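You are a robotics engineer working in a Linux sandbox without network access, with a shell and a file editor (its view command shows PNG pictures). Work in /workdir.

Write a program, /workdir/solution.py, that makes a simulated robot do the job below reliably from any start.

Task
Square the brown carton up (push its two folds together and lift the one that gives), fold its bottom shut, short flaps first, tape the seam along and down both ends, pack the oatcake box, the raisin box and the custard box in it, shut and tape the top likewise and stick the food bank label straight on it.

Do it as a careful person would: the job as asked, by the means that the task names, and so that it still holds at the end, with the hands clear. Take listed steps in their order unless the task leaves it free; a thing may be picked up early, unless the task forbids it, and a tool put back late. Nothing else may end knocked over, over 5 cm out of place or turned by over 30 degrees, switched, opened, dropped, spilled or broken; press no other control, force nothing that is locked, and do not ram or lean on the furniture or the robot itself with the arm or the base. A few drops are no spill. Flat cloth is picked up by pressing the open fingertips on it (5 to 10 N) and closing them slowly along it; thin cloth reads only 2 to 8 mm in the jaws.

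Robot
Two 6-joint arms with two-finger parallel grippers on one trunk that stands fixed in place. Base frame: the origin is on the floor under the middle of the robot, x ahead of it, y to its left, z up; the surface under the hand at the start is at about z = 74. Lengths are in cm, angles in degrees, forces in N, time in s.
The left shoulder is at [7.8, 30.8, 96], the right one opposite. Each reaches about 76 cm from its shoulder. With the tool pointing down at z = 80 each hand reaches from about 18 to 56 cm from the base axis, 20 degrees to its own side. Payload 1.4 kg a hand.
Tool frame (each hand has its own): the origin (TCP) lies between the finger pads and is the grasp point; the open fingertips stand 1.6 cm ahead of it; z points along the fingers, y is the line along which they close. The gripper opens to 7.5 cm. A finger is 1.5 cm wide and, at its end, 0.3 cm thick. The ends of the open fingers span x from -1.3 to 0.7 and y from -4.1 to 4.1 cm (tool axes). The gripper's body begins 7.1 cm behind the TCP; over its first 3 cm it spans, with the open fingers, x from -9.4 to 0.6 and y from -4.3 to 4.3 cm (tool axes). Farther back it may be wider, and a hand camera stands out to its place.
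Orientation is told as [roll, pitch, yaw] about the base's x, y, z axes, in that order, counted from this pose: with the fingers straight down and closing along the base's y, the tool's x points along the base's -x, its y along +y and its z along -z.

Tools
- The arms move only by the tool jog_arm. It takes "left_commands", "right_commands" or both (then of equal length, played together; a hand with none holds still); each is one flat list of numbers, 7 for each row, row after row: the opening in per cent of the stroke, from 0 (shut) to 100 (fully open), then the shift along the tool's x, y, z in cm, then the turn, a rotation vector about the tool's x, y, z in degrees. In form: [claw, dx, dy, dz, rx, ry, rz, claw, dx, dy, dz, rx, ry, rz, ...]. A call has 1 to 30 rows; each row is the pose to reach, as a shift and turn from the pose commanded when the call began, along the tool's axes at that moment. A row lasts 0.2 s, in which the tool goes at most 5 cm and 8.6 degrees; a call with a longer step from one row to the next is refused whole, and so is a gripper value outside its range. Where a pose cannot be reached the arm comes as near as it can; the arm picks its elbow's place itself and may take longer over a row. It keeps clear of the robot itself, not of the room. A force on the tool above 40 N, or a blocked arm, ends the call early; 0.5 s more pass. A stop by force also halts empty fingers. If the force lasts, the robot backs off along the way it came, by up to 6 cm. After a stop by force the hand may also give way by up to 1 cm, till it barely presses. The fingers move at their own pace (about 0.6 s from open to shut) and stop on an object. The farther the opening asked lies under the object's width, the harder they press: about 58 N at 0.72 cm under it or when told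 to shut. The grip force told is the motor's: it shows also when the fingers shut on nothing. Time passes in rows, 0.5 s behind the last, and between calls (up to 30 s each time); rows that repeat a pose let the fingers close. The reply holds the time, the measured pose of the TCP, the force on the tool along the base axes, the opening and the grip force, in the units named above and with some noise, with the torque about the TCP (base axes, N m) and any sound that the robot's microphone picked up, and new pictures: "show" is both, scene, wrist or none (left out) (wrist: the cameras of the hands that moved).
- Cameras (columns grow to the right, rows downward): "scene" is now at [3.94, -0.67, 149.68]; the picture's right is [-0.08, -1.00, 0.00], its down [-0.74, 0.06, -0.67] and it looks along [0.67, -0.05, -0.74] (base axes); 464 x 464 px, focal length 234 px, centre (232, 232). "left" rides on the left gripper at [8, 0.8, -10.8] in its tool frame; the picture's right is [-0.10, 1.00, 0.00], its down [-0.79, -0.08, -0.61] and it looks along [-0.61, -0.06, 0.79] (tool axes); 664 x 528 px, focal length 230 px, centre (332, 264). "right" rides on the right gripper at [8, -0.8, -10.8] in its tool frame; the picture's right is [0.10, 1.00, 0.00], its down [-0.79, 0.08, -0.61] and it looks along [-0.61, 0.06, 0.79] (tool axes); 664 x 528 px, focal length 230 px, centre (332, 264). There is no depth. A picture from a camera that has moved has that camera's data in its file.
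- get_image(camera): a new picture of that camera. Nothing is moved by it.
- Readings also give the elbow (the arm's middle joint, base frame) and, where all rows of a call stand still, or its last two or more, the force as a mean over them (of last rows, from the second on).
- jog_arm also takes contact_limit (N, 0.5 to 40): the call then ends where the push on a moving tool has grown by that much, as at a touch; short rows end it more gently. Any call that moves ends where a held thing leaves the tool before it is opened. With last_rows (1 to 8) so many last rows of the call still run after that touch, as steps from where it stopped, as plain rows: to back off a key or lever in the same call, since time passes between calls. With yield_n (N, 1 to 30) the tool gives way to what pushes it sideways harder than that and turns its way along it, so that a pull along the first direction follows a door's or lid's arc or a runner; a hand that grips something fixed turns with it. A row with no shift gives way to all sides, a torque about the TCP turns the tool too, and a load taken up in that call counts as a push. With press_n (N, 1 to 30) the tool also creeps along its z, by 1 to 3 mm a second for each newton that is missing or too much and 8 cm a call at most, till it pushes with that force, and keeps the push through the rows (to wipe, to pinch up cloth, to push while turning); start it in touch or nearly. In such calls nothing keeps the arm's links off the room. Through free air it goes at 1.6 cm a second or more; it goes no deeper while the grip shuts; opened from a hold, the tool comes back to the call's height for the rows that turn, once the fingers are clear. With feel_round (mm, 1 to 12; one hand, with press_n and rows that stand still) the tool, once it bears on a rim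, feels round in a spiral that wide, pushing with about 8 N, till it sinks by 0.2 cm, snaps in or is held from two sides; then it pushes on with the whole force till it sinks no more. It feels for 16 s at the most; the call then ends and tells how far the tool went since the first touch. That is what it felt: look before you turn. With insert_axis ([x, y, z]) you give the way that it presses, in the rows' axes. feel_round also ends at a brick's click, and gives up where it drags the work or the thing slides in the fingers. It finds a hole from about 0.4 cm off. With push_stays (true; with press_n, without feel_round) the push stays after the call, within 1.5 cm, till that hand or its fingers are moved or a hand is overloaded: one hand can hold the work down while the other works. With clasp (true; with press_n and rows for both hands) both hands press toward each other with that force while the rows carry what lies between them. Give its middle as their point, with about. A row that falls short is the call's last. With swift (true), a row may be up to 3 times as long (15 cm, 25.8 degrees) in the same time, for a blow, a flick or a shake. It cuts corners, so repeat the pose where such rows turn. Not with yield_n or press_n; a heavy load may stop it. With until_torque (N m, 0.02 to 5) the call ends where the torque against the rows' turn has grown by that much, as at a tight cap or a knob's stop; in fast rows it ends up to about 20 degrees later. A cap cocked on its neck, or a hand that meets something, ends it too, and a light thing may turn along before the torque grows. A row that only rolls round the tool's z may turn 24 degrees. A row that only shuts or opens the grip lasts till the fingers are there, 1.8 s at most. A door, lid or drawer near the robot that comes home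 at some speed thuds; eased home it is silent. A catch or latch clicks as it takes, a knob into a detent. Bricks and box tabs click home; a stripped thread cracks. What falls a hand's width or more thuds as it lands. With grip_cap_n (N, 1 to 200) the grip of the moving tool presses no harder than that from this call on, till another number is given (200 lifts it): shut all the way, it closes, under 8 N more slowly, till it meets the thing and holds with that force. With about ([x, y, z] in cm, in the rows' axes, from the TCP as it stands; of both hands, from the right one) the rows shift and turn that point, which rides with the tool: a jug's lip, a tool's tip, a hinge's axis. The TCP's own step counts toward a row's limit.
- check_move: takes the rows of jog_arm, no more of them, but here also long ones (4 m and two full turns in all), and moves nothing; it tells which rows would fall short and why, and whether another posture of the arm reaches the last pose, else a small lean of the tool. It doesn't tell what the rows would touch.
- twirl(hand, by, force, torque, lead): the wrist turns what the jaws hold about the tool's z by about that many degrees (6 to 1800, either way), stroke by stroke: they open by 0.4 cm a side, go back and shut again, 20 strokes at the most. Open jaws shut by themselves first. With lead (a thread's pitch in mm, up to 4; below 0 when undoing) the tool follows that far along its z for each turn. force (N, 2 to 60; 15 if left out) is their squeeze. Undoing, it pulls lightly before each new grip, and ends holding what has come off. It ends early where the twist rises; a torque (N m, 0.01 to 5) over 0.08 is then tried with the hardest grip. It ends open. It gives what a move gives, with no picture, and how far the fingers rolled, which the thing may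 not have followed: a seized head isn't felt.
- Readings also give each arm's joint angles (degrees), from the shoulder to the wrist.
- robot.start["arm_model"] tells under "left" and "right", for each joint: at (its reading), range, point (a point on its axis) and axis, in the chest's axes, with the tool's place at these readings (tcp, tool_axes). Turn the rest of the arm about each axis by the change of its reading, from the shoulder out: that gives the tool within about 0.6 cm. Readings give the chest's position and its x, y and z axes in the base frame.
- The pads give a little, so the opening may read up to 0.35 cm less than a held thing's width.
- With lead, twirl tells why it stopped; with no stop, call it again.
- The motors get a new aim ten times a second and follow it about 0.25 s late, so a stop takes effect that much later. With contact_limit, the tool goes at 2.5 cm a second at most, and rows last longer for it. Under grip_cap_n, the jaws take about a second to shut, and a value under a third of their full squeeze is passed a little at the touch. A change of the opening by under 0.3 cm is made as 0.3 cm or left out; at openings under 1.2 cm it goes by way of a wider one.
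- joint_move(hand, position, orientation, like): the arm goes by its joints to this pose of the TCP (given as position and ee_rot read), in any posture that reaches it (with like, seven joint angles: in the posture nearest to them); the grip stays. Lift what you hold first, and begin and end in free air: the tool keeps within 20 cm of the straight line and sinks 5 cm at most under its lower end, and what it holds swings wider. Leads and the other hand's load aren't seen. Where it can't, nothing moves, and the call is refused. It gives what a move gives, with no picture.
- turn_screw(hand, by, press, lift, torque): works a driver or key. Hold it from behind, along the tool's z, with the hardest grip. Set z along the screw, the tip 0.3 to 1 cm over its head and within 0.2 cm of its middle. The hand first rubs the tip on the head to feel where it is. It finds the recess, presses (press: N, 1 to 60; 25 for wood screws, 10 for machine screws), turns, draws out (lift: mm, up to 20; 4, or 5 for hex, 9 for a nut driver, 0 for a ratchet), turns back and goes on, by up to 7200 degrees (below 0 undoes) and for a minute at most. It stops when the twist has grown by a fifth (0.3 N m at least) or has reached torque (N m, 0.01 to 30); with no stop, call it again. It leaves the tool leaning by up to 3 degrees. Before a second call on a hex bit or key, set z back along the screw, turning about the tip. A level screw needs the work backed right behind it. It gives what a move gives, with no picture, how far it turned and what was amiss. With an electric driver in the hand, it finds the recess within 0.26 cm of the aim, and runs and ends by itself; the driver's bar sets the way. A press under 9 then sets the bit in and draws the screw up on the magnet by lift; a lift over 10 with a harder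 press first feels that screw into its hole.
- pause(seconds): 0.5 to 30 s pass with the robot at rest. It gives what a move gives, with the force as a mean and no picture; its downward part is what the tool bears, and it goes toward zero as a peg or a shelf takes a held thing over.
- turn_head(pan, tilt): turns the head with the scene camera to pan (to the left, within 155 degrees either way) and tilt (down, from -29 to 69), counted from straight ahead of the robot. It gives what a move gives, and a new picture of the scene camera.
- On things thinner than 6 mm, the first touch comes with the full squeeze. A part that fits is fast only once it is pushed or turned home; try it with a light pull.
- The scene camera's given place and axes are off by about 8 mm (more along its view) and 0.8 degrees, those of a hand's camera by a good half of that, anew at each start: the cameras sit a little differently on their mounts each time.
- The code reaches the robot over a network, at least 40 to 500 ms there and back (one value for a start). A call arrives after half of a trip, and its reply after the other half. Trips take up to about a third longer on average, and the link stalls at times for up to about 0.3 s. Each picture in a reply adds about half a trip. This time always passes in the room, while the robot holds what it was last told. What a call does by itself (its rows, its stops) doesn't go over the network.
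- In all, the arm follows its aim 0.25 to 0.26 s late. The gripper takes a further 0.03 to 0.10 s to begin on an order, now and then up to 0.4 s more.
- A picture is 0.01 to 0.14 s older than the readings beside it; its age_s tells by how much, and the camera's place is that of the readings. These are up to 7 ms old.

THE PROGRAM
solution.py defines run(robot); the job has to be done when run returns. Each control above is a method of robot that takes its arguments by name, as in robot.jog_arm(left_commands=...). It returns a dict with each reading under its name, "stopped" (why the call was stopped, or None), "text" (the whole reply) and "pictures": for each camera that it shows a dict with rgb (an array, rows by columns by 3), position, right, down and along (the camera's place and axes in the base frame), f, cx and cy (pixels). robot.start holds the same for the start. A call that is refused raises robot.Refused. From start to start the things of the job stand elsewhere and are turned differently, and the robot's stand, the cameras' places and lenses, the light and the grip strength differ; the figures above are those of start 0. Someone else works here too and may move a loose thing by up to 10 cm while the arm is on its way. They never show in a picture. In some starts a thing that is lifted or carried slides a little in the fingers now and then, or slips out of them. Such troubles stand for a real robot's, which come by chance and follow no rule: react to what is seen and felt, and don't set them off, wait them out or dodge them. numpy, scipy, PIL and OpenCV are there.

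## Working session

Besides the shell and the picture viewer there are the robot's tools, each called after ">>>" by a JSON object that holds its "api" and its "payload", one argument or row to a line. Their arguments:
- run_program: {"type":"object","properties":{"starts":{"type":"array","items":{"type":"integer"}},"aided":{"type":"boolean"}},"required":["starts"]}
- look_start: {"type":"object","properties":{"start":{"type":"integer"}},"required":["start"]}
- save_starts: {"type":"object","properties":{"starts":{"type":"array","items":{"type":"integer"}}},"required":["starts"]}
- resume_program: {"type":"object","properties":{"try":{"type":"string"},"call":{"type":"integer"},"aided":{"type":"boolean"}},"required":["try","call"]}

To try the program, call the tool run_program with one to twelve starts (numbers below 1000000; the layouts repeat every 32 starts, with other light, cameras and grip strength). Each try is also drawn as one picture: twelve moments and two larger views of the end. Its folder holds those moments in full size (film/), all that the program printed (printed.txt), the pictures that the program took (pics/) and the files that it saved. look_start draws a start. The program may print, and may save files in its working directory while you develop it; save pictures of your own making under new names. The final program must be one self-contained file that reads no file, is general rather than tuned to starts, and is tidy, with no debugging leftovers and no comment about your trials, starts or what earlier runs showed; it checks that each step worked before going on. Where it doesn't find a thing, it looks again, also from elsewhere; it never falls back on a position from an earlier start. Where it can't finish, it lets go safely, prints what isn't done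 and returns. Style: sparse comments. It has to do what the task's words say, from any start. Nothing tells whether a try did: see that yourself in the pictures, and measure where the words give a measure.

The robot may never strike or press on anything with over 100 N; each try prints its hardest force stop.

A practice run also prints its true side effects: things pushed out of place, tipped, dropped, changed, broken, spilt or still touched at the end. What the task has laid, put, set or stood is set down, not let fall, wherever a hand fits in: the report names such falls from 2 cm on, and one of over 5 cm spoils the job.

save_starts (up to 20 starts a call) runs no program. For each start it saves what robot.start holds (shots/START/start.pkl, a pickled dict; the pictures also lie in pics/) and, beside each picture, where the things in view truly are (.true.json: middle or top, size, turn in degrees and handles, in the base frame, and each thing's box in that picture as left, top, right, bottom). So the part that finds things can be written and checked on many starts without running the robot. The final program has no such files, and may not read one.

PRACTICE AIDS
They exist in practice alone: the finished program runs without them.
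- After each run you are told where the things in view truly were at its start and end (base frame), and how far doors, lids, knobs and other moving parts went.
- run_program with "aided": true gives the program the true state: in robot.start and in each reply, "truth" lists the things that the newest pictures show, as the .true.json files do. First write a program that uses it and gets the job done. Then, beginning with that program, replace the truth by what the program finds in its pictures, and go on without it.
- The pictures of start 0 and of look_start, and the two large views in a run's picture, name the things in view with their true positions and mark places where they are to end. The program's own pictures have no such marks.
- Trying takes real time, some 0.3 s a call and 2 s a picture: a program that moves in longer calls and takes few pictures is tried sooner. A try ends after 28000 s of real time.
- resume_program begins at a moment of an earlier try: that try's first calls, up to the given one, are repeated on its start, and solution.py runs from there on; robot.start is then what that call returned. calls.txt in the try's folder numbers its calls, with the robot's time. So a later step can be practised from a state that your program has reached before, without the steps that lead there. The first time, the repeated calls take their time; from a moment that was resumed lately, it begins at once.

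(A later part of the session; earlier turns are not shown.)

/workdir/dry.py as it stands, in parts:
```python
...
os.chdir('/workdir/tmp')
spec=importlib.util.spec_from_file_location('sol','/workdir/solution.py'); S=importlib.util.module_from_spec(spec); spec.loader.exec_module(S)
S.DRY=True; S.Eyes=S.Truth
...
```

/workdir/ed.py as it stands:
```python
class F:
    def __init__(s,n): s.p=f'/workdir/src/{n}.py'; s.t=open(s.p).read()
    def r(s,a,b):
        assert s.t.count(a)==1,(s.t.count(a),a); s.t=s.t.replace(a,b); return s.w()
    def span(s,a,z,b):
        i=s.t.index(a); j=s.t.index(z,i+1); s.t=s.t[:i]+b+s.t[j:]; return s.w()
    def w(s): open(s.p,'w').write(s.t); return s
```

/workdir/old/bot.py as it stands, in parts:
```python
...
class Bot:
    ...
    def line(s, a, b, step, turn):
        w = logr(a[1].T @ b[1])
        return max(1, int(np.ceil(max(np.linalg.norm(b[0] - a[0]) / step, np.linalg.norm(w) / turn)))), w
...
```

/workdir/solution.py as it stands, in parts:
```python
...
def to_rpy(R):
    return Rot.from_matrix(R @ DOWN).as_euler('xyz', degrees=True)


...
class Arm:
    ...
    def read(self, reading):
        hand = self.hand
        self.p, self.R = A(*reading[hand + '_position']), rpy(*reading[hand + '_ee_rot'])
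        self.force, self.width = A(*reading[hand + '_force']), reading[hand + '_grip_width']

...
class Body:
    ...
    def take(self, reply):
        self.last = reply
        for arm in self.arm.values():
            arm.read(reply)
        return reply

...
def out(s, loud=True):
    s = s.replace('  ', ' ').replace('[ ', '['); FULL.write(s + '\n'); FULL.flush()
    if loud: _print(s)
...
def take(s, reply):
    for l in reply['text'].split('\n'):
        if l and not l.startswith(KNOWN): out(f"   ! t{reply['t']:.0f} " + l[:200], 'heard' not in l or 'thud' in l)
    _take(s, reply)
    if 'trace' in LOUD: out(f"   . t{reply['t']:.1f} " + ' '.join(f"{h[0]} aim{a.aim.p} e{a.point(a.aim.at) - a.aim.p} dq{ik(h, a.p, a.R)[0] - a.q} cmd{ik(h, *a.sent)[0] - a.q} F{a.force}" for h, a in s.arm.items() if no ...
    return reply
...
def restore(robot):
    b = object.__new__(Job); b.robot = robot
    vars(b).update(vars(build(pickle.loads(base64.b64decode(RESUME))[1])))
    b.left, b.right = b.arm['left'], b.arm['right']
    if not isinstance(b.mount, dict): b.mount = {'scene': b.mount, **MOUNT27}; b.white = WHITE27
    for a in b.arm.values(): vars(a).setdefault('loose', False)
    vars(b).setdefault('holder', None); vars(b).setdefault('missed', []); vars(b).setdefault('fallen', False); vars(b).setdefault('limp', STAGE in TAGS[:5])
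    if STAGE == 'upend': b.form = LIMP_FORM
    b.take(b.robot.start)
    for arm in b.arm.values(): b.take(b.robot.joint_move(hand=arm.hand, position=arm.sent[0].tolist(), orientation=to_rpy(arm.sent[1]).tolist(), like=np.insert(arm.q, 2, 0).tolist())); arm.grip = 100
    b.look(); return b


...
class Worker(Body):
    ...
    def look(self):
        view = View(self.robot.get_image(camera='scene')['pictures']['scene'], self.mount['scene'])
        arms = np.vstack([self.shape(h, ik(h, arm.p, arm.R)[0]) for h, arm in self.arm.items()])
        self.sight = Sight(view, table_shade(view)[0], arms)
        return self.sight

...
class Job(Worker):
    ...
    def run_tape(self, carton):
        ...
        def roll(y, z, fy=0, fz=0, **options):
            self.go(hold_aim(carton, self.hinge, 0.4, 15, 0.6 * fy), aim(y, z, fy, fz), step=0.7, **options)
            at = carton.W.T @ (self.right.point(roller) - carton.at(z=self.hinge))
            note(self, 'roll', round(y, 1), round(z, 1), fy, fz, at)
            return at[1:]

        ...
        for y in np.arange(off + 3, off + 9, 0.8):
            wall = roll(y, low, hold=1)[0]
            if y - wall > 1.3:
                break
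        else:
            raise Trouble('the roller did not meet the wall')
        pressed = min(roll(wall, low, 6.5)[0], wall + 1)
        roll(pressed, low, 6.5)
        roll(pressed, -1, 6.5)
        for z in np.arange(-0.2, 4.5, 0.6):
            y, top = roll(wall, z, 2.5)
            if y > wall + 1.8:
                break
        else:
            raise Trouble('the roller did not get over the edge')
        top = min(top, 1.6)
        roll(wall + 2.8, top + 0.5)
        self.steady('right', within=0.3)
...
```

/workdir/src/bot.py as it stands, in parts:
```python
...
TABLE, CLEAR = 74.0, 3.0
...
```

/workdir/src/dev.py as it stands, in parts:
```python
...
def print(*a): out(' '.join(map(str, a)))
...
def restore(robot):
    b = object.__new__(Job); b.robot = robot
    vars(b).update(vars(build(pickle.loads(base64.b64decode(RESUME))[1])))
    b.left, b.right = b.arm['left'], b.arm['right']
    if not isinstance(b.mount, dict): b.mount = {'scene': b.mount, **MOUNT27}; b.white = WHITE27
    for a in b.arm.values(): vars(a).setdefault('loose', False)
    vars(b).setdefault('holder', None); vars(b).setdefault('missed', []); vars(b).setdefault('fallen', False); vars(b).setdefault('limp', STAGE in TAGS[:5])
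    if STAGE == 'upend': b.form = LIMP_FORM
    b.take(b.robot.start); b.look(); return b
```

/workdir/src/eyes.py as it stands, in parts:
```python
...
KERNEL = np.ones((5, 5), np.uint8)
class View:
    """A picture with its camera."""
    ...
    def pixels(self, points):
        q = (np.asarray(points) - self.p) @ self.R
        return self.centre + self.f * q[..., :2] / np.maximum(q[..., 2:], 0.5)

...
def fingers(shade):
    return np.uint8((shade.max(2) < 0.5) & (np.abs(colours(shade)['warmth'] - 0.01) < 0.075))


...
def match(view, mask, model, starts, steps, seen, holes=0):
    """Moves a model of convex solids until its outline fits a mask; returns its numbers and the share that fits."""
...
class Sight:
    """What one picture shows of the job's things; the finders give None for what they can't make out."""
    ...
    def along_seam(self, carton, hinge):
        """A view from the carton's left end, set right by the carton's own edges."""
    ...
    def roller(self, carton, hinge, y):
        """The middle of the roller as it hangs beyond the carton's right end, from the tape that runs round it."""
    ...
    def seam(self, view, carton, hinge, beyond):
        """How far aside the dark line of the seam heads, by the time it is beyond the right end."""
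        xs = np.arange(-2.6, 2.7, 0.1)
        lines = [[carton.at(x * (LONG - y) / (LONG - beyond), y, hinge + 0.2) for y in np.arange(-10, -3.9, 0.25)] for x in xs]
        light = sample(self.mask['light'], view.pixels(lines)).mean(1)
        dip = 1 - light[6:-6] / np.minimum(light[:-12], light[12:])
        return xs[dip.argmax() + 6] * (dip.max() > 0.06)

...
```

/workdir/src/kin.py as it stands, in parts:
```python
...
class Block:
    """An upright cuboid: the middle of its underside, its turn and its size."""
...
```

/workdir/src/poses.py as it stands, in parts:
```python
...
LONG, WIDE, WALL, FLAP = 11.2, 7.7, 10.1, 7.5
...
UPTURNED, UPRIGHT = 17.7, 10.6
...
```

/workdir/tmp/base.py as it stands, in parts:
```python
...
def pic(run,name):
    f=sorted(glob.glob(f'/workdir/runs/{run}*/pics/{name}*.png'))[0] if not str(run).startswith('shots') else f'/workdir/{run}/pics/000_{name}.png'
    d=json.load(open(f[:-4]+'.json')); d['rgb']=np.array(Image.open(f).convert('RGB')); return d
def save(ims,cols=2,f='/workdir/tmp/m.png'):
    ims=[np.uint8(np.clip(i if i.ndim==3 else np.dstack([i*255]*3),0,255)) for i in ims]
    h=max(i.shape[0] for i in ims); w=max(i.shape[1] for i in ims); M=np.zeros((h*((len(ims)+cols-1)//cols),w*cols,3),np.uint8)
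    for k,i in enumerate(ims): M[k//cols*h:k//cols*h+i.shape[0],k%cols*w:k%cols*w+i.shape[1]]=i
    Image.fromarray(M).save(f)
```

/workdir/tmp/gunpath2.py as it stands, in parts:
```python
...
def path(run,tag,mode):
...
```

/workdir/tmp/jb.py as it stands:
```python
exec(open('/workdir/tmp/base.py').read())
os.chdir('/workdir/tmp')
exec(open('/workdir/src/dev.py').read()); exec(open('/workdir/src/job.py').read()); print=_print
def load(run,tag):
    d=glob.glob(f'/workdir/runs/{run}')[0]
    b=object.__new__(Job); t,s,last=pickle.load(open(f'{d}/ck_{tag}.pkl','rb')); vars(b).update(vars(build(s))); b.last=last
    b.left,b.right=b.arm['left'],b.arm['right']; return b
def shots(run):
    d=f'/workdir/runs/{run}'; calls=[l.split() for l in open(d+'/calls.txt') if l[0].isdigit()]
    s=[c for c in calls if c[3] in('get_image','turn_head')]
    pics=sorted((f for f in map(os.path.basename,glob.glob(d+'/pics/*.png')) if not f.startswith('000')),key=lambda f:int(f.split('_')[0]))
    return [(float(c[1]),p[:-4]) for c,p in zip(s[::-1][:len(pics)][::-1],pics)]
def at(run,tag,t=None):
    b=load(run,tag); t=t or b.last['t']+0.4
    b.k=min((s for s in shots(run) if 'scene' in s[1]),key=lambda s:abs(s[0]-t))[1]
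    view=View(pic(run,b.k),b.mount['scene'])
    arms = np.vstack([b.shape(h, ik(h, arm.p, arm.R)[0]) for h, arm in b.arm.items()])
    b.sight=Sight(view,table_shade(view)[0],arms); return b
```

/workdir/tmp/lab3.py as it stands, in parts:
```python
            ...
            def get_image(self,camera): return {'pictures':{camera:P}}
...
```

```bash
cd /workdir && cat > tmp/realign.py <<'E'
import sys
s=open('/workdir/solution.py').read()
s=s.replace("b.take(b.robot.start); b.look(); return b","""b.take(b.robot.start)
    for arm in b.arm.values(): b.take(b.robot.joint_move(hand=arm.hand, position=arm.sent[0].tolist(), orientation=to_rpy(arm.sent[1]).tolist(), like=np.insert(arm.q, 2, 0).tolist())); arm.grip = 100
    b.look(); return b""")
open('/workdir/solution.py','w').write(s)
E
python3 - <<'E'
import sys; sys.path.insert(0,'/workdir')
from ed import F
F('dev').r("g['tilt'], 'walls', [w[:2].tolist() for w in W], np.mean(F, 0)[:2] if len(F) == 2 else '')", "g['tilt'], g['yaw'], f'a{np.degrees(np.arctan2(ex[1], -ex[2])):.1f}', 'F', b.right.force, np.mean(F, 0)[:2] if len(F) == 2 else '')")
E
python3 mk.py 159_start1046@long1 until=tape1 tries=1 loud=taped && python3 tmp/realign.py && python3 - <<'E'
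s=open('/workdir/solution.py').read()
s=s.replace("""        roll(pressed, -1, 6.5)
""","""        for k, f in enumerate((6.5, 8, 9.5, 11)):
            roll(pressed, low + k * 1.2, f); roll(pressed, low + k * 1.2 + 1.2, f)
        self.robot.get_image(camera='scene'); self.robot.get_image(camera='right'); out(str([t for t in self.last['truth'] if 'gun' in t['name']]), False); raise SystemExit
""")
open('/workdir/solution.py','w').write(s)
E
```

```text
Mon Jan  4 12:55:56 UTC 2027
resume 159_start1046 call ['219', '422.0', 's', 'jog_arm'] 422.0
undefined: set()
```

>>> {"api": "resume_program", "payload": {
  "try": "158_start1046",
  "call": 331,
  "aided": true
}}

```text
start 1046: the program ran to its end; ended at 716 s after 44 calls; force stops 0; side effects: wj carton back bottom is still touched; wj carton front bottom is still touched; wj gun is still touched; picture: runs/161_start1046/film.png
truly, at the start (base frame, cm): brown carton middle [47.8, -13.4, 74.2], turned -80.0 degrees; oatcake box middle [30.9, 8.1, 76.0], turned -90.0 degrees; brown carton inside top [43.4, -14.2, 81.8], turned -80.0 degrees; raisin box middle [39.5, 11.1, 75.8], turned -74.0 degrees; custard box middle [50.5, 16.2, 76.1], turned 100.0 degrees; food bank label middle [60.3, 7.9, 81.5], turned -98.0 degrees; brown carton front bottom flap middle [39.1, -14.9, 74.2], turned to 0.0 degrees (shut 90.0, open 0.0); brown carton left bottom flap middle [38.9, -11.4, 74.8], turned to 0.0 degrees (shut 90.0, open 0.0); brown carton back bottom flap middle [41.7, -29.7, 75.1], turned to 0.0 degrees (shut 90.0, open 0.0); brown carton left wall middle [47.2, -9.9, 74.8], turned to 2.0 degrees (shut 90.0, open 0.0); brown carton back wall middle [50.4, -28.2, 75.1], turned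 to 178.0 degrees (shut 90.0, open 0.0); brown carton left top flap middle [55.6, -8.5, 74.8], turned to 0.0 degrees (shut 90.0, open 0.0); brown carton front top flap middle [56.6, -11.9, 74.2], turned to 0.0 degrees (shut 90.0, open 0.0); brown carton back top flap middle [59.2, -26.6, 75.1], turned to 0.0 degrees (shut 90.0, open 0.0); red tape gun middle [48.8, -49.7, 76.9], turned 3.0 degrees; label feeder middle [62.9, 7.6, 77.7], turned -98.0 degrees
truly, at the end (base frame, cm): brown carton middle [31.4, -0.8, 86.6], turned -89.0 degrees; oatcake box middle [32.2, 31.6, 76.0], turned -1.0 degrees; brown carton inside top [39.1, -0.7, 91.1], turned -89.0 degrees; raisin box middle [36.7, 43.6, 75.8], turned -91.0 degrees; custard box middle [27.3, 43.1, 76.1], turned 88.0 degrees; food bank label middle [61.7, 7.8, 81.5], turned -99.0 degrees; brown carton left bottom flap middle [38.8, 6.3, 91.1], turned to 93.6 degrees (shut 90.0, open 0.0); brown carton left wall middle [38.9, 10.1, 86.6], turned to 87.5 degrees (shut 90.0, open 0.0); red tape gun middle [38.2, -17.4, 104.2], turned -112.0 degrees; brown carton front bottom flap middle [35.2, -0.8, 91.7], turned to 90.4 degrees (shut 90.0, open 0.0); brown carton back bottom flap middle [43.0, -1.3, 92.1], turned to 84.3 degrees (shut 90.0, open 0.0); brown carton back wall middle [46.8, -1.2, 86.6], turned to 92.5 degrees (shut 90.0, open 0.0); brown carton left top flap middle [38.9, 10.1, 78.2], turned to 0.9 degrees (shut 90.0, open 0.0); brown carton right bottom flap middle [39.4, -8.4, 90.9], turned to 96.2 degrees (shut 90.0, open 0.0); brown carton back top flap middle [46.7, -1.2, 77.8], turned to 0.9 degrees (shut 90.0, open 0.0); brown carton front top flap middle [31.4, -0.8, 77.8], turned to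 0.4 degrees (shut 90.0, open 0.0)
truly, parts that move: brown carton front bottom flap turns from 90 (shut) to 0 (open) degrees: 0 at the start, 0 to 90.4 on the way, 90.4 at the end; brown carton left bottom flap turns from 90 (shut) to 0 (open) degrees: 0 at the start, 0 to 93.6 on the way, 93.6 at the end; brown carton back bottom flap turns from 90 (shut) to 0 (open) degrees: 0 at the start, 0 to 84.3 on the way, 84.3 at the end; brown carton left wall turns from 90 (shut) to 0 (open) degrees: 2 at the start, 2 to 87.5 on the way, 87.5 at the end; brown carton back wall turns from 90 (shut) to 0 (open) degrees: 178 at the start, 92.5 to 178 on the way, 92.5 at the end; brown carton left top flap turns from 90 (shut) to 0 (open) degrees: 0 at the start, 0 to 0.9 on the way, 0.9 at the end; brown carton front top flap turns from 90 (shut) to 0 (open) degrees: 0 at the start, 0 to 0.8 on the way, 0.4 at the end; brown carton back top flap turns from 90 (shut) to 0 (open) degrees: 0 at the start, 0 to 0.9 on the way, 0.9 at the end
  ! t652 taken
```

```bash
cd /workdir && sed -n '/^\[gunup/,$p' runs/161_start1046/full.txt | sed 's/Le\[.*//' | cut -c1-330
```

```text
[gunup t679] red[48.7, -50.6, 83.8] y25 t1 [43.1 -55.9 84. ] 
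[roller t692] [-0.5 0. -0.5] true [37. -17.6  4.3] 88 -155.00 a-1.0 F [-0.6 -0.2 -6.4] [39.1 -1.1] 
[roll t699] -13.20 -6.50 0 0 [-0.5 -12.8 -6.5] true [37.6 -14.3 -5.9] 88 -152.00 a-1.0 F [-1.5 -2.9 -6.7] [39.1 -1.1] 
[roll t700] -12.40 -6.50 0 0 [-0.4 -12.1 -6.4] true [37.7 -13.6 -5.9] 88 -148.00 a-1.0 F [-2.1 -2.8 -7.3] [39.1 -1.1] 
[roll t702] -11.60 -6.50 0 0 [-0.4 -11.9 -6.5] true [37.7 -13.5 -6. ] 88 -130.00 a-2.2 F [-2. -3.5 -7.1] [39.1 -1.1] 
[roll t703] -10.80 -6.50 0 0 [-0.5 -11.8 -6.7] true [37.6 -13.4 -6.1] 88 -122.00 a-2.9 F [-2. -3.9 -6.9] [39.1 -1.1] 
[roll t704] -10.00 -6.50 0 0 [-0.6 -11.8 -6.8] true [37.6 -13.5 -6.3] 88 -115.00 a-4.3 F [-1.5 -5. -6.5] [39.1 -1.1] 
[roll t706] -11.80 -6.50 6.50 0 [-0.7 -10.8 -6.4] true [37.6 -13.5 -6.2] 88 -133.00 a-2.2 F [2. -2.9 -3.3] [39.1 -1.1] 
[roll t707] -10.80 -6.50 6.50 0 [-0.7 -10.7 -6.6] true [37.8 -13.5 -6.3] 89 -113.00 a-3.5 F [-2.9 -9.2 -6.9] [39.1 -1.1] 
[roll t708] -10.80 -6.50 6.50 0 [-0.7 -10.7 -6.6] true [37.8 -13.5 -6.3] 89 -113.00 a-3.5 F [-3. -10.3 -6.7] [39.1 -1.1] 
[roll t709] -10.80 -5.30 6.50 0 [-0.7 -10.7 -5.7] true [37.6 -13.6 -5.4] 88 -115.00 a-4.1 F [-2.1 -9.9 -9. ] [39.1 -1.1] 
[roll t710] -10.80 -5.30 8 0 [-0.6 -10.4 -5.5] true [37.9 -13.5 -5.2] 89 -112.00 a-4.1 F [-3.6 -12.  -9.4] [39.1 -1.1] 
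  ! t711 heard: rip
[roll t711] -10.80 -4.10 8 0 [-0.7 -10.4 -4.3] true [37.6 -13.5 -4. ] 88 -112.00 a-4.1 F [-0.6 -7.7 -4.9] [39.1 -1.1] 
[roll t712] -10.80 -4.10 9.50 0 [-0.6 -10.1 -4.2] true [37.6 -13.4 -4. ] 88 -112.00 a-4.1 F [-3.8 -11.8 -7.6] [39.1 -1.1] 
[roll t713] -10.80 -2.90 9.50 0 [-0.7 -10.1 -3.2] true [37.5 -13.5 -3. ] 88 -112.00 a-4.3 F [-2.2 -11.1 -8.7] [39.1 -1.1] 
[roll t714] -10.80 -2.90 11 0 [-0.7 -9.7 -3. ] true [37.6 -13.5 -2.9] 88 -111.00 a-4.9 F [-0.2 -11.3 -4.5] [39.1 -1.1] 
[roll t715] -10.80 -1.70 11 0 [-0.7 -9.7 -2.1] true [37.8 -13.4 -1.9] 88 -112.00 a-4.7 F [-3.5 -15.7 -13. ] [39.1 -1.1] 
[{'name': 'red tape gun', 'centre': [38.2, -17.4, 104.2], 'size': [30.7, 12.5, 5.8], 'yaw': -112.0, 'tilt': 88, 'foot_top_z': [88.3, 120.1], 'handles': [[38.5, -14.9, 113.4]]}]
```

```bash
cd /workdir && for r in 160 161; do grep -E "^\[(gunup|roller|unmoved|gun |held)" runs/${r}_start1046/full.txt | cut -c1-170; ls runs/${r}_start1046/pics | grep png | tr '\n' ' '; echo; done; grep -h "^\[roll t" runs/154_start*/full.txt | awk '$4=="-1"' | sed 's/\[ /[/g' | awk '{print $3,$7,$8,$9,$11,$12,$13,$14}' | head -24 | paste - - 
```

```text
[unmoved t661] carton [0. 0.1] 0.00 1.00 Le[-0.2 -0.1 0.1] bbf=53 fbf=53 lbf=94 lw=87 rbf=96
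[held t665] Le[0.4 0.2 -0.3] bbf=83 lbf=94 lw=87 rbf=96
[unmoved t670] tape gun [0.2 -0.6] 0.80 Le[0.4 0.2 -0.3] Re[0. -0.  0.2] bbf=83 lbf=94 lw=87 rbf=96
[gun t678] 2.20 Le[0.4 0.2 -0.3] Re[0.3 -0.1 0.7] bbf=83 lbf=94 lw=87 rbf=96
[gunup t680] red[48.7, -50.5, 83.9] y25 t1 [43.2 -55.6 84. ] Le[0.4 0.2 -0.3] Re[0.4 0.2 -0.1] bbf=83 lbf=94 lw=87 rbf=96
[roller t692] [2.2 0. -0.5] true [37.1 -17.6  4.2] 88 walls [[38.8, 10.1]] [39. -1.1] Le[0.3 0.2 -0.3] Re[-0. -0.  0.1] bbf=83 lbf=94 lw=87 rbf=96
380_scene.png 383_scene.png 384_scene.png 385_scene.png 387_scene.png 392_right.png 404_left.png 437_right.png 439_scene.png 440_scene.png 441_scene.png 
[unmoved t661] carton [-0.1 0.1] 0.70 1.00 Le[-0.2 -0.  0. ] bbf=53 fbf=53 lbf=94 rbf=96
[held t665] Le[0.3 0.3 -0.3] bbf=84 lbf=94 rbf=96
[unmoved t670] tape gun [0.4 -0.6] 1.20 Le[0.2 0.3 -0.3] Re[0. 0. 0.2] bbf=84 lbf=94 rbf=96
[gun t677] 2.20 Le[0.2 0.3 -0.3] Re[0.2 -0.3 0.7] bbf=84 lbf=94 rbf=96
[gunup t679] red[48.7, -50.6, 83.8] y25 t1 [43.1 -55.9 84. ] Le[0.2 0.3 -0.3] Re[0.2 -0.1 -0.1] bbf=84 lbf=94 rbf=96
[roller t692] [-0.5 0. -0.5] true [37. -17.6  4.3] 88 -155.00 a-1.0 F [-0.6 -0.2 -6.4] [39.1 -1.1] Le[0.2 0.2 -0.3] Re[-0.  0.  0.1] bbf=84 lbf=94 rbf=96
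381_scene.png 384_scene.png 385_scene.png 386_scene.png 388_scene.png 393_right.png 404_left.png 425_scene.png 426_right.png 
-10.00 [-0.8 -9.8 -1.3] [40. -13.2 -1.5] 88	-9.90 [-0.5 -9.7 -1.1] [38. -13.2 -1.3] 88
-9.80 [-0.6 -9.7 -1.5] [38.4 -14.1 -1.9] 87	-10.00 [-0.6 -9.9 -1.4] [36.9 -13.3 -2. ]
-11.80 [-0.5 -11.8 -1.4] [42.1 -11.5 -1.4] 94	-11.90 [-0.4 -11.8 -1.3] [41.8 -13.1 -1.3] 94
-11.60 [-0.4 -11.5 -1.6] [43.4 -13.7 -2.6] 94	-11.60 [-0.3 -11.5 -1.6] [41.8 -13.2 -2. ]
-10.50 [-0.7 -10.5 -1.6] [38.8 -12.2 -1.7] 93	-10.30 [-0.6 -10.3 -1.6] [38.9 -13.3 -1.7] 93
-10.30 [-0.6 -10.3 -1.7] [38.4 -13.8 -2.1] 94	-10.50 [-0.6 -10.5 -1.5] [38.9 -13.7 -2. ]
-11.10 [-0.5 -11. -1.5] [39.1 -13.1 -1.2] 91	-11.30 [-0.2 -11.1 -1. true [40.1 -13.2 -1.1]
-11.40 [-0.2 -11.2 -1.3] [40.7 -13.8 -1.3] 88	-11.40 [-0.3 -11.3 -1.2] [39.7 -13.1 -1.6] 88
-13.50 [-0.4 -13.4 -1.5] [39.5 -12.9 -1.4] 94	-13.60 [-0.4 -13.5 -1.3] [41.2 -13.3 -1.2] 94
-13.20 [-0.1 -13.1 -1.5] [40.6 -13.4 -1.9] 98	-13.50 [-0.4 -13.4 -1.4] [42.3 -13.6 -2. ]
-10.50 [-0.7 -10.5 -1.3] [39.9 -12. -1.3] 91	-10.60 [-0.6 -10.6 -1.3] [38.6 -13.5 -1.2] 94
-10.30 [-0.5 -10.3 -1.5] [38.4 -13.9 -1.9] 91	-10.50 [-0.5 -10.5 -1.5] [39.9 -13.6 -2. ]
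```

```bash
cd /workdir && cat tmp/base.py | head -20; cat > tmp/rv.py <<'E'
exec(open('/workdir/tmp/jb.py').read())
def rollshots(run, ck=None):
    L=open(f'/workdir/runs/{run}/full.txt').read().split('\n'); res=[]; c=None
    S=[s for s in shots(run) if 'left' in s[1]]
    for l in L:
        m=re.match(r'\[carton t\d+\] \[([-\d.]+) +([-\d.]+) *\] ([-\d.]+) h([\d.]+)',l)
        if m: c=[float(v) for v in m.groups()]
        m=re.match(r'\[roller t(\d+)\] (\[.*?\]|False) (true \[.*?\])?',l)
        if m: res.append((min(S,key=lambda s:abs(s[0]-int(m[1])))[1],Block((c[0],c[1],TABLE),c[2],(15.8,22.8,c[3])),UPTURNED if c[3]>17 else UPRIGHT,m[2],m[3]))
    return res
def sightof(b,run,k):
    sight=Sight(View(pic(run,k),b.mount['left']),b.white['left'])
    sight.seen=1-cv2.dilate(cv2.medianBlur(fingers(sight.shade),15),KERNEL)*(np.arange(528)[:,None]>215).astype(np.uint8)
    return sight
def draw(b,run,k,c,h):
    sight=sightof(b,run,k); v=sight.along_seam(c,h); im=cv2.resize(np.uint8(v.rgb),None,fx=2,fy=2)
    P=lambda p,v=v: tuple(np.int32(v.pixels(p)*2+0.5))
    for vv,col in ((sight.view,(255,255,0)),(v,(0,255,0))):
        for a,e in (((-WIDE,LONG,h),(-WIDE,-LONG,h)),((WIDE,LONG,h),(WIDE,-LONG,h)),((WIDE,-LONG,h),(-WIDE,-LONG,h)),((0,LONG,h),(0,-LONG,h)),((WIDE,LONG,h),(WIDE,LONG,h-9)),((-WIDE,LONG,h),(-WIDE,LONG,h-9))):
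            cv2.line(im,P(c.at(*a),vv),P(c.at(*e),vv),col,1)
    r=sight.roller(c,h,-LONG-5)
    if r is not None: cv2.circle(im,P(r),4,(255,0,0),-1); r=c.W.T@(r-c.at(z=h))
    return im[200:700,280:1060],r,sight.seam(v,c,h,-LONG-4.3)
if __name__=='__main__':
    b=load('159_start1046','long1'); ims=[]
    for run in ('160_start1046','161_start1046'):
        for k,c,h,*more in rollshots(run):
            im,r,s=draw(b,run,k,c,h); ims.append(im); print(run,k,c.foot,c.yaw,r,s,more)
    Image.fromarray(np.hstack(ims)).save('/workdir/tmp/m.png')
E
python3 tmp/rv.py
```

```text
import sys
exec(''.join(open(f'/workdir/src/{f}.py').read() for f in ['kin','bot','poses','eyes']))
np.set_printoptions(precision=1, suppress=True, linewidth=200)
import json,glob,pickle,os
from PIL import Image
def pic(run,name):
    f=sorted(glob.glob(f'/workdir/runs/{run}*/pics/{name}*.png'))[0] if not str(run).startswith('shots') else f'/workdir/{run}/pics/000_{name}.png'
    d=json.load(open(f[:-4]+'.json')); d['rgb']=np.array(Image.open(f).convert('RGB')); return d
def save(ims,cols=2,f='/workdir/tmp/m.png'):
    ims=[np.uint8(np.clip(i if i.ndim==3 else np.dstack([i*255]*3),0,255)) for i in ims]
    h=max(i.shape[0] for i in ims); w=max(i.shape[1] for i in ims); M=np.zeros((h*((len(ims)+cols-1)//cols),w*cols,3),np.uint8)
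    for k,i in enumerate(ims): M[k//cols*h:k//cols*h+i.shape[0],k%cols*w:k%cols*w+i.shape[1]]=i
    Image.fromarray(M).save(f)
160_start1046 404_left [39.1 -0.9 74. ] 0.0 [ -0.  -16.2   3.6] 0.0 ['[2.2 0. -0.5]', 'true [37.1 -17.6  4.2]']
161_start1046 404_left [39.2 -0.9 74. ] -0.7 [  1.3 -16.2   3.8] -0.0 ['[-0.5 0. -0.5]', 'true [37. -17.6  4.3]']
```

View /workdir/tmp/m.png

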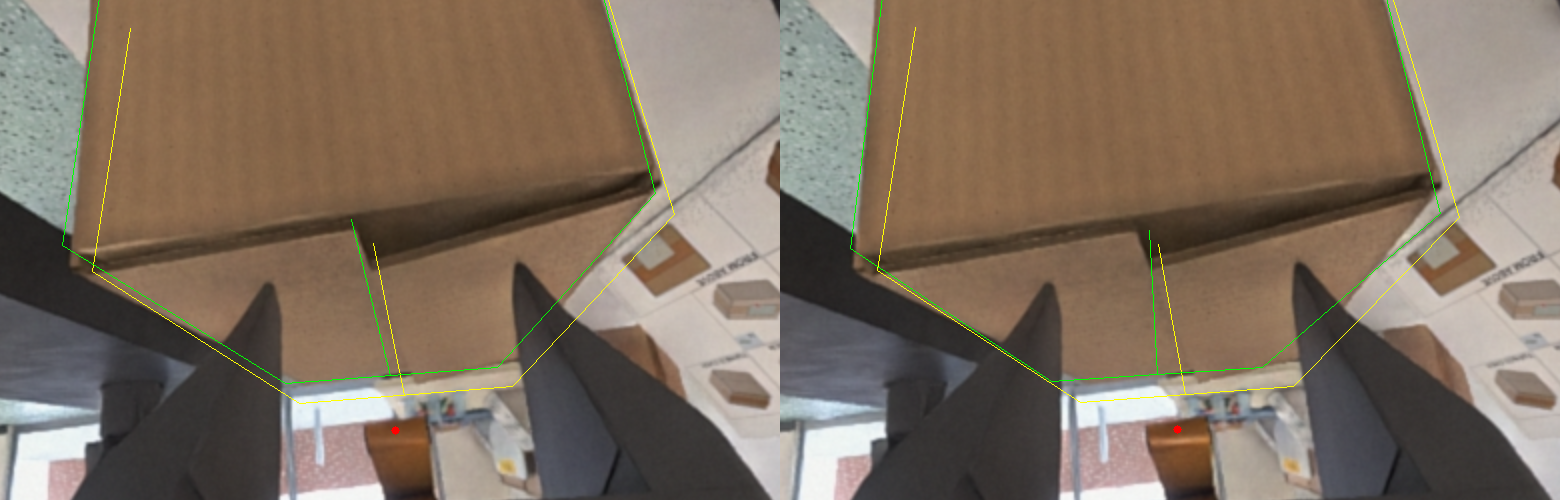

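```bash
cd /workdir && cat > tmp/walls.py <<'E'
exec(open('/workdir/tmp/jb.py').read())
ims=[]
for run in sys.argv[1:]:
    L=open(f'/workdir/runs/{run}/full.txt').read()
    S=[s for s in shots(run) if 'right' in s[1]]
    for t in re.findall(r'\[taped t(\d+)',L)[-3:]:
        k=max((s for s in S if s[0]<int(t)),key=lambda s:s[0])[1]
        im=pic(run,k)['rgb'][60:270,220:430][::-1,::-1]; im=np.float32(im); im=im/np.median(im[60:120,60:150].max(2))*170
        ims.append(cv2.resize(im,None,fx=2.2,fy=2.2,interpolation=cv2.INTER_CUBIC))
save(ims,3)
E
python3 tmp/walls.py 154_start90 154_start71
```

```text
(no output)
```

View /workdir/tmp/m.png

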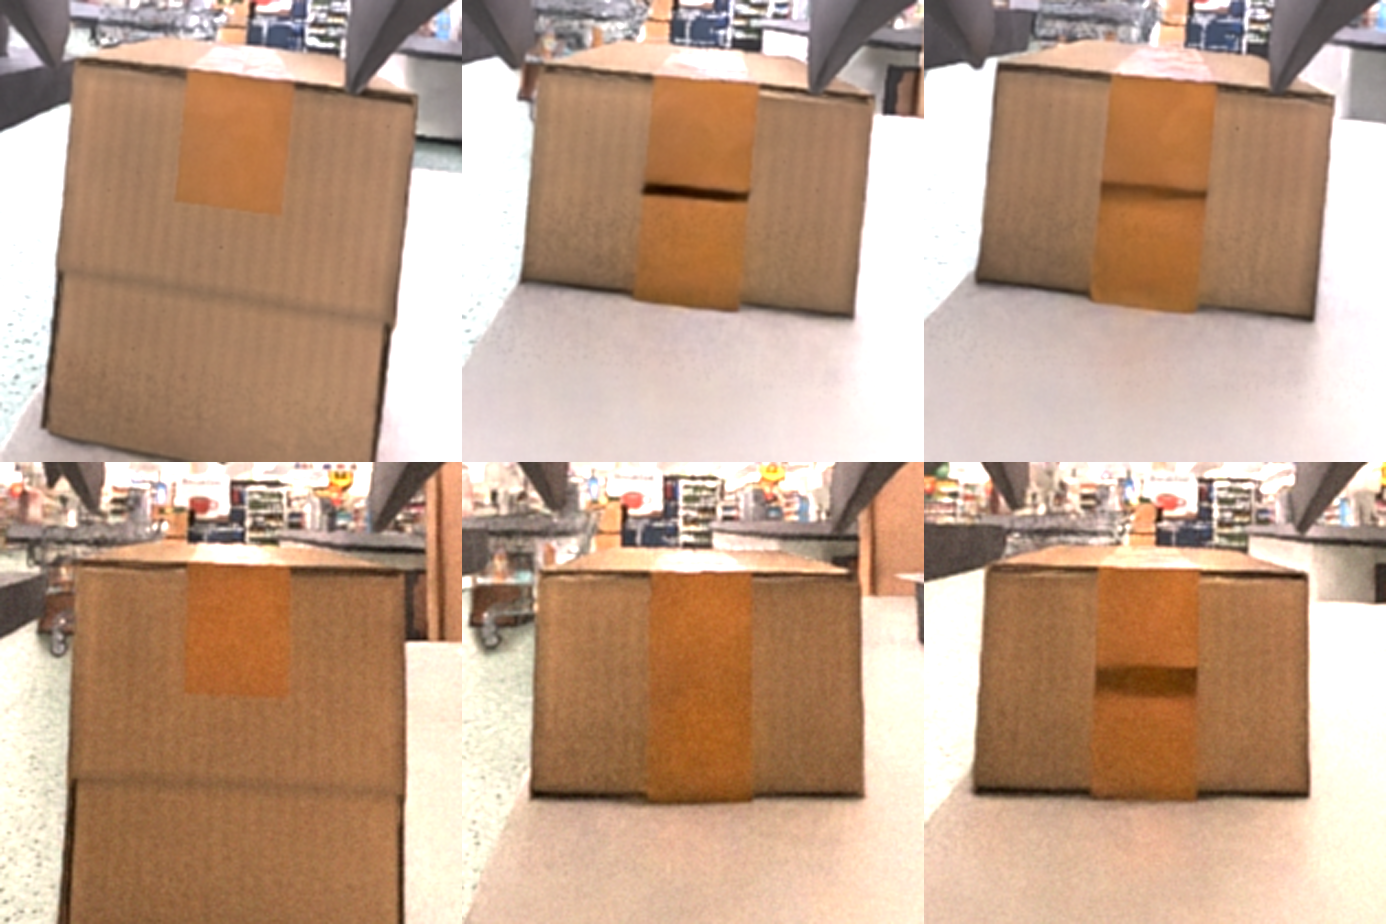

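```bash
cd /workdir && python3 mk.py 154_start67@pack2 until=tape3 tries=1 loud=taped && python3 - <<'E'
s=open('/workdir/solution.py').read()
s=s.replace("""        roll(pressed, -1, 6.5)
""","""        for z in np.arange(low, -0.9, 0.4):
            roll(pressed, z, 6.5)
            if 'heard' in self.last['text']: self.robot.get_image(camera='right')
""")
open('/workdir/solution.py','w').write(s)
E
```

```text
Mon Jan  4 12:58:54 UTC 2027
resume 154_start67 call ['455', '828.5', 's', 'jog_arm'] 828.5
undefined: set()
```

>>> {"api": "resume_program", "payload": {
  "try": "154_start67",
  "call": 455,
  "aided": true
}}

```text
start 67: the program ran to its end; ended at 1093 s after 185 calls; force stops 0; side effects: none; picture: runs/162_start67/film.png
truly, at the start (base frame, cm): brown carton middle [47.0, -7.5, 74.2], turned -90.0 degrees; oatcake box middle [34.4, 17.0, 76.0], turned 64.0 degrees; brown carton inside top [42.5, -7.5, 81.8], turned -90.0 degrees; raisin box middle [47.7, 17.2, 75.8], turned 84.0 degrees; custard box middle [58.7, 15.9, 76.1], turned -134.0 degrees; food bank label middle [69.0, 5.0, 81.5], turned -90.0 degrees; brown carton back bottom flap middle [38.1, -22.5, 75.1], turned to 0.0 degrees (shut 90.0, open 0.0); brown carton front bottom flap middle [38.1, -7.5, 74.2], turned to 0.0 degrees (shut 90.0, open 0.0); brown carton back wall middle [47.0, -22.5, 75.1], turned to 178.0 degrees (shut 90.0, open 0.0); brown carton left bottom flap middle [38.5, -4.0, 74.8], turned to 0.0 degrees (shut 90.0, open 0.0); brown carton left wall middle [47.0, -4.0, 74.8], turned to 2.0 degrees (shut 90.0, open 0.0); brown carton back top flap middle [55.9, -22.5, 75.1], turned to 0.0 degrees (shut 90.0, open 0.0); brown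 carton front top flap middle [55.9, -7.5, 74.2], turned to 0.0 degrees (shut 90.0, open 0.0); brown carton left top flap middle [55.5, -4.0, 74.8], turned to 0.0 degrees (shut 90.0, open 0.0); red tape gun middle [53.4, -44.6, 76.9], turned 10.0 degrees
truly, at the end (base frame, cm): brown carton middle [30.6, -1.5, 79.2], turned 90.0 degrees; custard box middle [36.7, -5.1, 80.8], turned 3.0 degrees; food bank label middle [69.0, 5.0, 81.5], turned -90.0 degrees
truly, parts that move: brown carton back bottom flap turns from 90 (shut) to 0 (open) degrees: 0 at the start, 0 to 90 on the way, 90 at the end; brown carton front bottom flap turns from 90 (shut) to 0 (open) degrees: 0 at the start, 0 to 90.2 on the way, 90 at the end; brown carton back wall turns from 90 (shut) to 0 (open) degrees: 178 at the start, 91.1 to 178 on the way, 91.1 at the end; brown carton left bottom flap turns from 90 (shut) to 0 (open) degrees: 0 at the start, 0 to 89.9 on the way, 89.7 at the end; brown carton left wall turns from 90 (shut) to 0 (open) degrees: 2 at the start, 2 to 88.9 on the way, 88.9 at the end; brown carton back top flap turns from 90 (shut) to 0 (open) degrees: 0 at the start, 0 to 90.3 on the way, 89.2 at the end; brown carton front top flap turns from 90 (shut) to 0 (open) degrees: 0 at the start, 0 to 90.3 on the way, 90.3 at the end; brown carton left top flap turns from 90 (shut) to 0 (open) degrees: 0 at the start, 0 to 97.1 on the way, 90 at the end
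[taped t1090] 1.00 6.00 
END tape3 1089.6
```

```bash
cd /workdir && sed -n '/^\[gunup/,$p' runs/162_start67/full.txt | sed 's/Le\[.*//' | cut -c1-110; ls runs/162_start67/pics | grep right.png | tr '\n' ' '
```

```text
[gunup t1009] red[52.9, -45.3, 84.2] y38 t3 [48.9 -51.5 84. ] 
[roller t1021] [0.8 0.1 0.4] true [38.9 -18.9  4.4] 94 -43.00 a-4.1 F [-3. -2. -6.4] [38.2 -1.4] 
[roll t1027] -13.20 -5.60 0 0 [-0.5 -13.  -5.7] true [38.4 -15.9 -5.9] 94 -42.00 a-4.1 F [-2.2 -2.1 -5.9] [38.
[roll t1028] -12.40 -5.60 0 0 [-0.4 -12.4 -5.8] true [38.2 -15.  -5.9] 94 -43.00 a-3.5 F [-1.7 -2.3 -6.1] [38.
[roll t1029] -11.60 -5.60 0 0 [-0.4 -11.3 -5.7] true [38.2 -14.1 -5.9] 94 -41.00 a-3.5 F [-1.7 -2.9 -5.1] [38.
[roll t1030] -10.80 -5.60 0 0 [-0.4 -11.1 -5.8] true [38.2 -13.9 -6. ] 94 -47.00 a-4.3 F [-1.6 -3. -6.2] [38.2
[roll t1032] -10.00 -5.60 0 0 [-0.3 -11.1 -5.9] true [38.2 -13.8 -6.1] 94 -53.00 a-5.4 F [-1.8 -3.7 -6.1] [38.
[roll t1033] -9.20 -5.60 0 0 [-0.4 -11.  -6.1] true [38.1 -13.8 -6.2] 94 -59.00 a-6.6 F [-1.2 -3.6 -6.9] [38.2
  ! t1034 heard: rip
[roll t1034] -11.00 -5.60 6.50 0 [-0.3 -10.1 -5.6] true [38.3 -13.8 -5.9] 94 -45.00 a-4.1 F [0.1 -4.9 -6.3] [3
[roll t1035] -10.10 -5.60 6.50 0 [-0.4 -10.1 -5.6] true [38.5 -13.9 -5.9] 94 -50.00 a-5.3 F [-2.9 -10.2 -7.5] 
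[roll t1036] -10.10 -5.60 6.50 0 [-0.4 -10.1 -5.6] true [38.3 -13.8 -6. ] 94 -51.00 a-5.3 F [-1.5 -9.4 -6.2] [
[roll t1036] -10.10 -5.20 6.50 0 [-0.4 -10.  -5.3] true [38.3 -13.8 -5.8] 94 -52.00 a-5.4 F [-0.3 -7.1 -8.2] [
[roll t1037] -10.10 -4.80 6.50 0 [-0.3 -10.1 -5.1] true [38.3 -13.8 -5.5] 94 -52.00 a-5.4 F [0.9 -5.3 -7. ] [3
  ! t1038 heard: snap, rip
[roll t1038] -10.10 -4.40 6.50 0 [-0.4 -10.1 -4.6] true [38.3 -13.8 -5.1] 94 -53.00 a-5.4 F [0.8 -6.5 -8.3] [3
[roll t1039] -10.10 -4.00 6.50 0 [-0.4 -10.1 -4.4] true [38.3 -14.  -4.8] 94 -54.00 a-6.0 F [-0.6 -9.3 -11.2] 
[roll t1040] -10.10 -3.60 6.50 0 [-0.4 -10.1 -4. ] true [38.3 -13.9 -4.3] 94 -54.00 a-5.9 F [1. -6.2 -8. ] [38
  ! t1040 heard: rip
[roll t1040] -10.10 -3.20 6.50 0 [-0.4 -10.1 -3.5] true [38.3 -13.7 -3.9] 94 -54.00 a-5.4 F [0.2 -6.7 -8. ] [3
[roll t1041] -10.10 -2.80 6.50 0 [-0.4 -10.1 -3.1] true [38.2 -14.  -3.5] 94 -53.00 a-6.0 F [1.3 -6.9 -7.9] [3
[roll t1042] -10.10 -2.40 6.50 0 [-0.4 -10.1 -2.7] true [38.2 -13.7 -3.1] 94 -53.00 a-5.4 F [0.7 -6.8 -9.1] [3
[roll t1043] -10.10 -2.00 6.50 0 [-0.4 -10.1 -2.4] true [38.2 -13.7 -2.8] 94 -54.00 a-5.4 F [0.4 -7.7 -8.7] [3
[roll t1044] -10.10 -1.60 6.50 0 [-0.4 -10.1 -2. ] true [38.1 -13.7 -2.3] 94 -54.00 a-5.4 F [0.5 -7. -7.8] [38
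  ! t1044 heard: rip
[roll t1044] -10.10 -1.20 6.50 0 [-0.4 -10.1 -1.6] true [38.3 -13.7 -2. ] 94 -54.00 a-5.4 F [-1.4 -9.2 -10.4] 
[roll t1046] -11.00 -0.20 2.50 0 [-0. -10.6  0.1] true [38.6 -13.8 -0.2] 95 -42.00 a-4.3 F [-2.8 -4.4 -8.6] [3
[roll t1046] -11.00 0.40 2.50 0 [0.4 -9.9 1.1] true [39. -13.  0.9] 95 -29.00 a-2.9 F [-3. -3.1 -8.2] [38.3 -1
[roll t1047] -11.00 1.00 2.50 0 [0.2 -7.9 2.2] true [39. -10.9  1.8] 95 3.00 a0.1 F [-2. -2.9 -7.3] [38.3 -1.4
[roll t1049] -8.20 2.10 0 0 [-0.2 -7.7 2.3] true [38.6 -10.4  1.9] 94 -39.00 a-3.7 F [-2.1 -3.2 -8.4] [38.3 -1
  ! t1051 heard: rip
[roll t1051] -8.20 1.30 0 -2 [-0.3 -8.3 1.5] true [38.2 -10.8  1.3] 94 -46.00 a-4.1 F [0.9 0.5 0.9] [38.2 -1.4
[roll t1053] -8.40 1.30 0 -7.50 [-0.3 -8.7 1.4] true [38.3 -10.9  1.3] 94 -45.00 a-4.1 F [0.7 2.7 6.6] [38.2 -
[roll t1053] -8.60 1.30 0 -7.50 [-0.2 -8.7 1.4] true [38.3 -10.9  1.3] 94 -42.00 a-3.5 F [0.6 1.9 5. ] [38.2 -
  ! t1058 heard: rip, rip, rip
[roll t1058] 3.40 1.60 0.90 -7.50 [-0.4 3.1 1.6] true [38.2 0.8 1.3] 94 -48.00 a-4.1 F [0.4 -0.4 0.7] [38.2 -1
  ! t1062 heard: snap
[gundown t1068] red[52.7, -45.9, 84.6] y38 t5 [48.8 -52.2 84.5] 2.17 
[survey t1090] fee[70.4 5. ]0 gun[46.5 -52.9]38 
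[carton t1090] [38.1 -1.3] 0.00 h10.9 a0 fit1.00 
[taped t1090] 1.00 6.00 
== tape3 1089.6
END tape3 1089.6
628_right.png 658_right.png 662_right.png 668_right.png 689_right.png 
```

```bash
cd /workdir && grep -E "^\[(held|taped)" runs/1[3456]*_start*/full.txt | grep -E " [bf][bt]f=(7|8[0-7])" | sed 's/runs.//; s/.full.txt//' | cut -c1-130 | head -20; grep -hE "^\[held" runs/1[3456]*_start*/full.txt | wc -l; sed -n '/== short1/,/== long1/p' runs/159_start1046/full.txt | grep -E "short|flaps|crease t.* 90 " | cut -c1-170; sed -n '/== long1/,/gunup t6/p' runs/159_start1046/full.txt | grep -v -E "survey|roll t" | cut -c1-170
```

```text
142_start12:[held t334] Le[0.3 0.1 0.2] bbf=81 lbf=97 lw=88 rbf=97
142_start12:[held t1219] Le[0.3 -0. -0.1] btf=81 rbf=92 rtf=92
142_start18:[held t327] Le[0.6 0.1 -0. ] bbf=81 lbf=94 lw=88 rbf=94
142_start19:[held t320] Le[0.2 0. 0.1] bbf=87 lbf=96 lw=89 rbf=95
142_start19:[held t860] Le[0.1 0.1 -0.2] btf=86 rtf=96
142_start23:[held t472] Le[-0.2 0.2 0.3] fbf=82 lbf=97 lw=87 rbf=98
142_start23:[held t568] Le[-0.1 0.1 0.4] btf=2 fbf=82 lbf=97 lw=87 rbf=98
142_start23:[held t661] Le[-0.6 0.  0.4] fbf=80 lbf=97 lw=87 rbf=98
142_start23:[held t776] Le[-0.6 0.  0.3] btf=2 fbf=80 lbf=97 lw=87 rbf=97
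142_start28:[held t303] Le[0.5 0.5 0. ] bbf=85 lbf=95 lw=88 rbf=94
142_start3:[held t488] Le[0.7 0.4 -0.4] bbf=84 lbf=92 lw=87 rbf=95
142_start3:[held t2514] Le[0.3 0.2 -0.6] btf=84 rtf=92
142_start5:[held t346] Le[0.2 0.2 -0.1] bbf=87 lbf=94 lw=89 rbf=92
142_start6:[held t299] Le[-0.4 0.5 0. ] fbf=79 lbf=96 lw=87 rbf=98
142_start6:[held t854] Le[-0.3 0.2 0. ] ftf=78 lw=87 rtf=96
144_start18:[held t328] Le[0.7 0.1 -0. ] bbf=80 lbf=94 lw=88 rbf=93
144_start18:[held t854] Le[0.8 0.4 -0.3] btf=80 rtf=93
144_start23:[held t404] Le[-0.4 0.  0.4] btf=2 fbf=82 lbf=97 lw=88 rbf=98
144_start23:[held t1136] Le[-0.2 0.1 0. ] ftf=81 lw=88 rtf=97
144_start31:[held t996] Le[-0.1 0.1 0.1] ftf=87 lw=87 rtf=98
220
== short1 328.1
[flaps t328] 0 0 50.00 
[crease t358] 90 0.73 5.70 1.10 [0.2] bro[31.1, -0.7, 86.6] y-93 t90 Le[-0.1 -0.1 -0.2] Re[0.6 0.1 0.7] btf=-12 ftf=2 lbf=93 ltf=18 lw=88 rbf=97
[crease t359] 90 0.67 7.00 1.00 [0.2] bro[31.1, -0.7, 86.6] y-93 t90 Le[-0.1 -0.1 -0.2] Re[0.6 0.2 0.7] btf=-12 ftf=2 lbf=93 ltf=18 lw=88 rbf=97
[crease t360] 90 0.64 8.20 0.90 [0.2] bro[31.1, -0.7, 86.6] y-93 t90 Le[-0.1 -0.1 -0.2] Re[0.6 0.1 0.6] btf=-12 ftf=2 lbf=93 ltf=18 lw=88 rbf=97
[short t370] Le[-0.1 0.3 -0.6] Re[0. -0.1 -0.3] bbf=53 btf=-12 ftf=2 lbf=93 ltf=18 lw=88 rbf=97
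[flaps t376] 0 53 52.50 
[crease t405] 90 -0.03 5.80 2.40 [-0.6] bro[31.6, -0.1, 86.6] y-96 t91 Le[-0.1 -0.1 -0. ] Re[0. -0. -0.1] btf=-15 ftf=2 lbf=93 ltf=18 lw=88 rbf=97
[short t417] Le[0.2 0. -0.2] Re[0.1 -0.1 -0.2] bbf=53 btf=-13 fbf=52 ftf=2 lbf=93 ltf=18 lw=88 rbf=97
[flaps t422] 45 53 52.50 
== long1 422.0
[unmoved t427] tape gun [0.4 -0.1] 0.90 Re[0.1 -0.1 0.4] rbf=97
[carton t440] [38.8 -1. ] -7.90 h22.2 a-8 fit1.00 
[unmoved t446] carton [0. 0.] 0.00 1.00 Le[0. -0.2 0.1] bbf=53 btf=-13 fbf=52 ftf=2 lbf=93 ltf=18 lw=88 rbf=97
[held t452] Le[0.4 0.3 -0.3] bbf=82 btf=-12 lbf=93 ltf=18 lw=88 rbf=97
[unmoved t457] tape gun [0.4 -0.6] 0.40 Le[0.4 0.3 -0.3] Re[-0. -0.1 0.1] bbf=82 btf=-12 lbf=93 ltf=18 lw=88 rbf=97
[gun t462] 2.20 Le[0.4 0.3 -0.3] Re[0.2 -0.3 0.7] bbf=82 btf=-12 lbf=93 ltf=18 lw=88 rbf=97
[gunup t464] red[48.4, -50.2, 84.0] y24 t1 [42.6 -55.5 84.1] Le[0.4 0.3 -0.3] Re[0.1 -0.  0. ] bbf=82 btf=-12 lbf=93 ltf=18 lw=88 rbf=97
[roller t478] [-0.8 0.2 -0.4] true [34.1 -17.3  4.3] 89 walls [[40.2, 10.1]] [38.9 -1.1] Le[0.3 0.3 -0.3] Re[0. -0.1 0.1] bbf=82 btf=-12 lbf=93 ltf=18 lw=88 rbf=97
  ! t495 heard: rip
  ! t504 heard: rip
  ! t510 heard: rip, rip
  ! t514 heard: snap
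  ! t518 heard: thud
  ! t518 stopped in row 18 (right hand): the held thing left the tool; the commanded pose is now the measured one
[error t518] Le[0. 0. 0.] Re[0. 0. 0.] btf=-13 lbf=95 ltf=18 lw=88 rbf=97
tape_end: an arm was stopped on its way
[align t521] left [0.2 -0.2 0.8] [0.6 1.7 -0.6] Le[-0.2 0.2 -0.7] Re[0. 0. 0.] btf=-13 lbf=95 ltf=18 lw=88 rbf=97
[align t522] left [0.1 0. 0.4] [0.2 0.8 -0.5] Le[-0.  0.1 -0.2] Re[0. 0. 0.] btf=-13 lbf=95 ltf=18 lw=88 rbf=97
[fetch t529] (90, 158) [58.7 -33.6 74. ] -91.85 1.19 red tape gun [47. -52. 74.] 65 3.75 rbf=97
[gun t542] 5.47 Re[0.1 -0.  0.2] btf=-13 lbf=95 rbf=97
[gundown t552] red[48.7, -48.9, 86.2] y-140 t27 [43.9 -50.6 88.6] 5.47 Re[0. -0.1 0.1] rbf=97
[fetch t563] (0, 0) [43.8 -51.3 74. ] -137.30 1.27 red[45.9, -48.0, 76.9] y-135 t0 [47. -52. 74.] 40 3.84 
[gun t577] 2.20 Re[-0.1 -0.2 -0.2] btf=-13 rbf=97
  ! t579 stopped in row 4 (right hand): the held thing left the tool; the commanded pose is now the measured one
[error t579] Re[0. 0. 0.] btf=-13 rbf=97
tape_end: an arm was stopped
[fetch t585] (0, 0) [42.5 -50.2 74. ] -138.35 1.30 red[44.6, -47.1, 76.9] y-137 t0 [47. -52. 74.] 40 3.84 
[gun t596] 2.20 Re[-0.1 -0.3 -0. ] btf=-13 rbf=97
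[gundown t606] red[44.7, -54.1, 83.0] y41 t5 [40.5 -60.8 84.1] 2.20 Re[-0.1 0.1 -0.2] 
[carton t616] [38.8 -1.2] -7.10 h22.2 a-7 fit0.99 rbf=97
[unmoved t623] carton [0.1 0.1] -0.40 1.00 Le[0. -0.  0.1] btf=-13 lbf=95 ltf=18 lw=88 rbf=97
[held t626] Le[-0.9 0.8 -0.5] btf=-13 ftf=2 lbf=95 ltf=18 lw=88 rbf=97
[unmoved t631] tape gun [0.3 -0.8] 0.00 Le[-0.9 0.8 -0.5] Re[-0.2 -0.1 0.3] btf=-13 ftf=2 lbf=95 ltf=18 lw=88 rbf=97
[gun t638] 2.16 Le[-0.9 0.8 -0.5] Re[0.2 -0.4 0.8] btf=-13 ftf=2 lbf=95 ltf=18 lw=88 rbf=97
[gunup t640] red[46.1, -54.6, 83.6] y40 t1 [41.9 -61.3 83.9] Le[-0.9 0.8 -0.5] Re[0.2 -0.1 -0.2] btf=-13 ftf=2 lbf=95 ltf=18 lw=88 rbf=97
```

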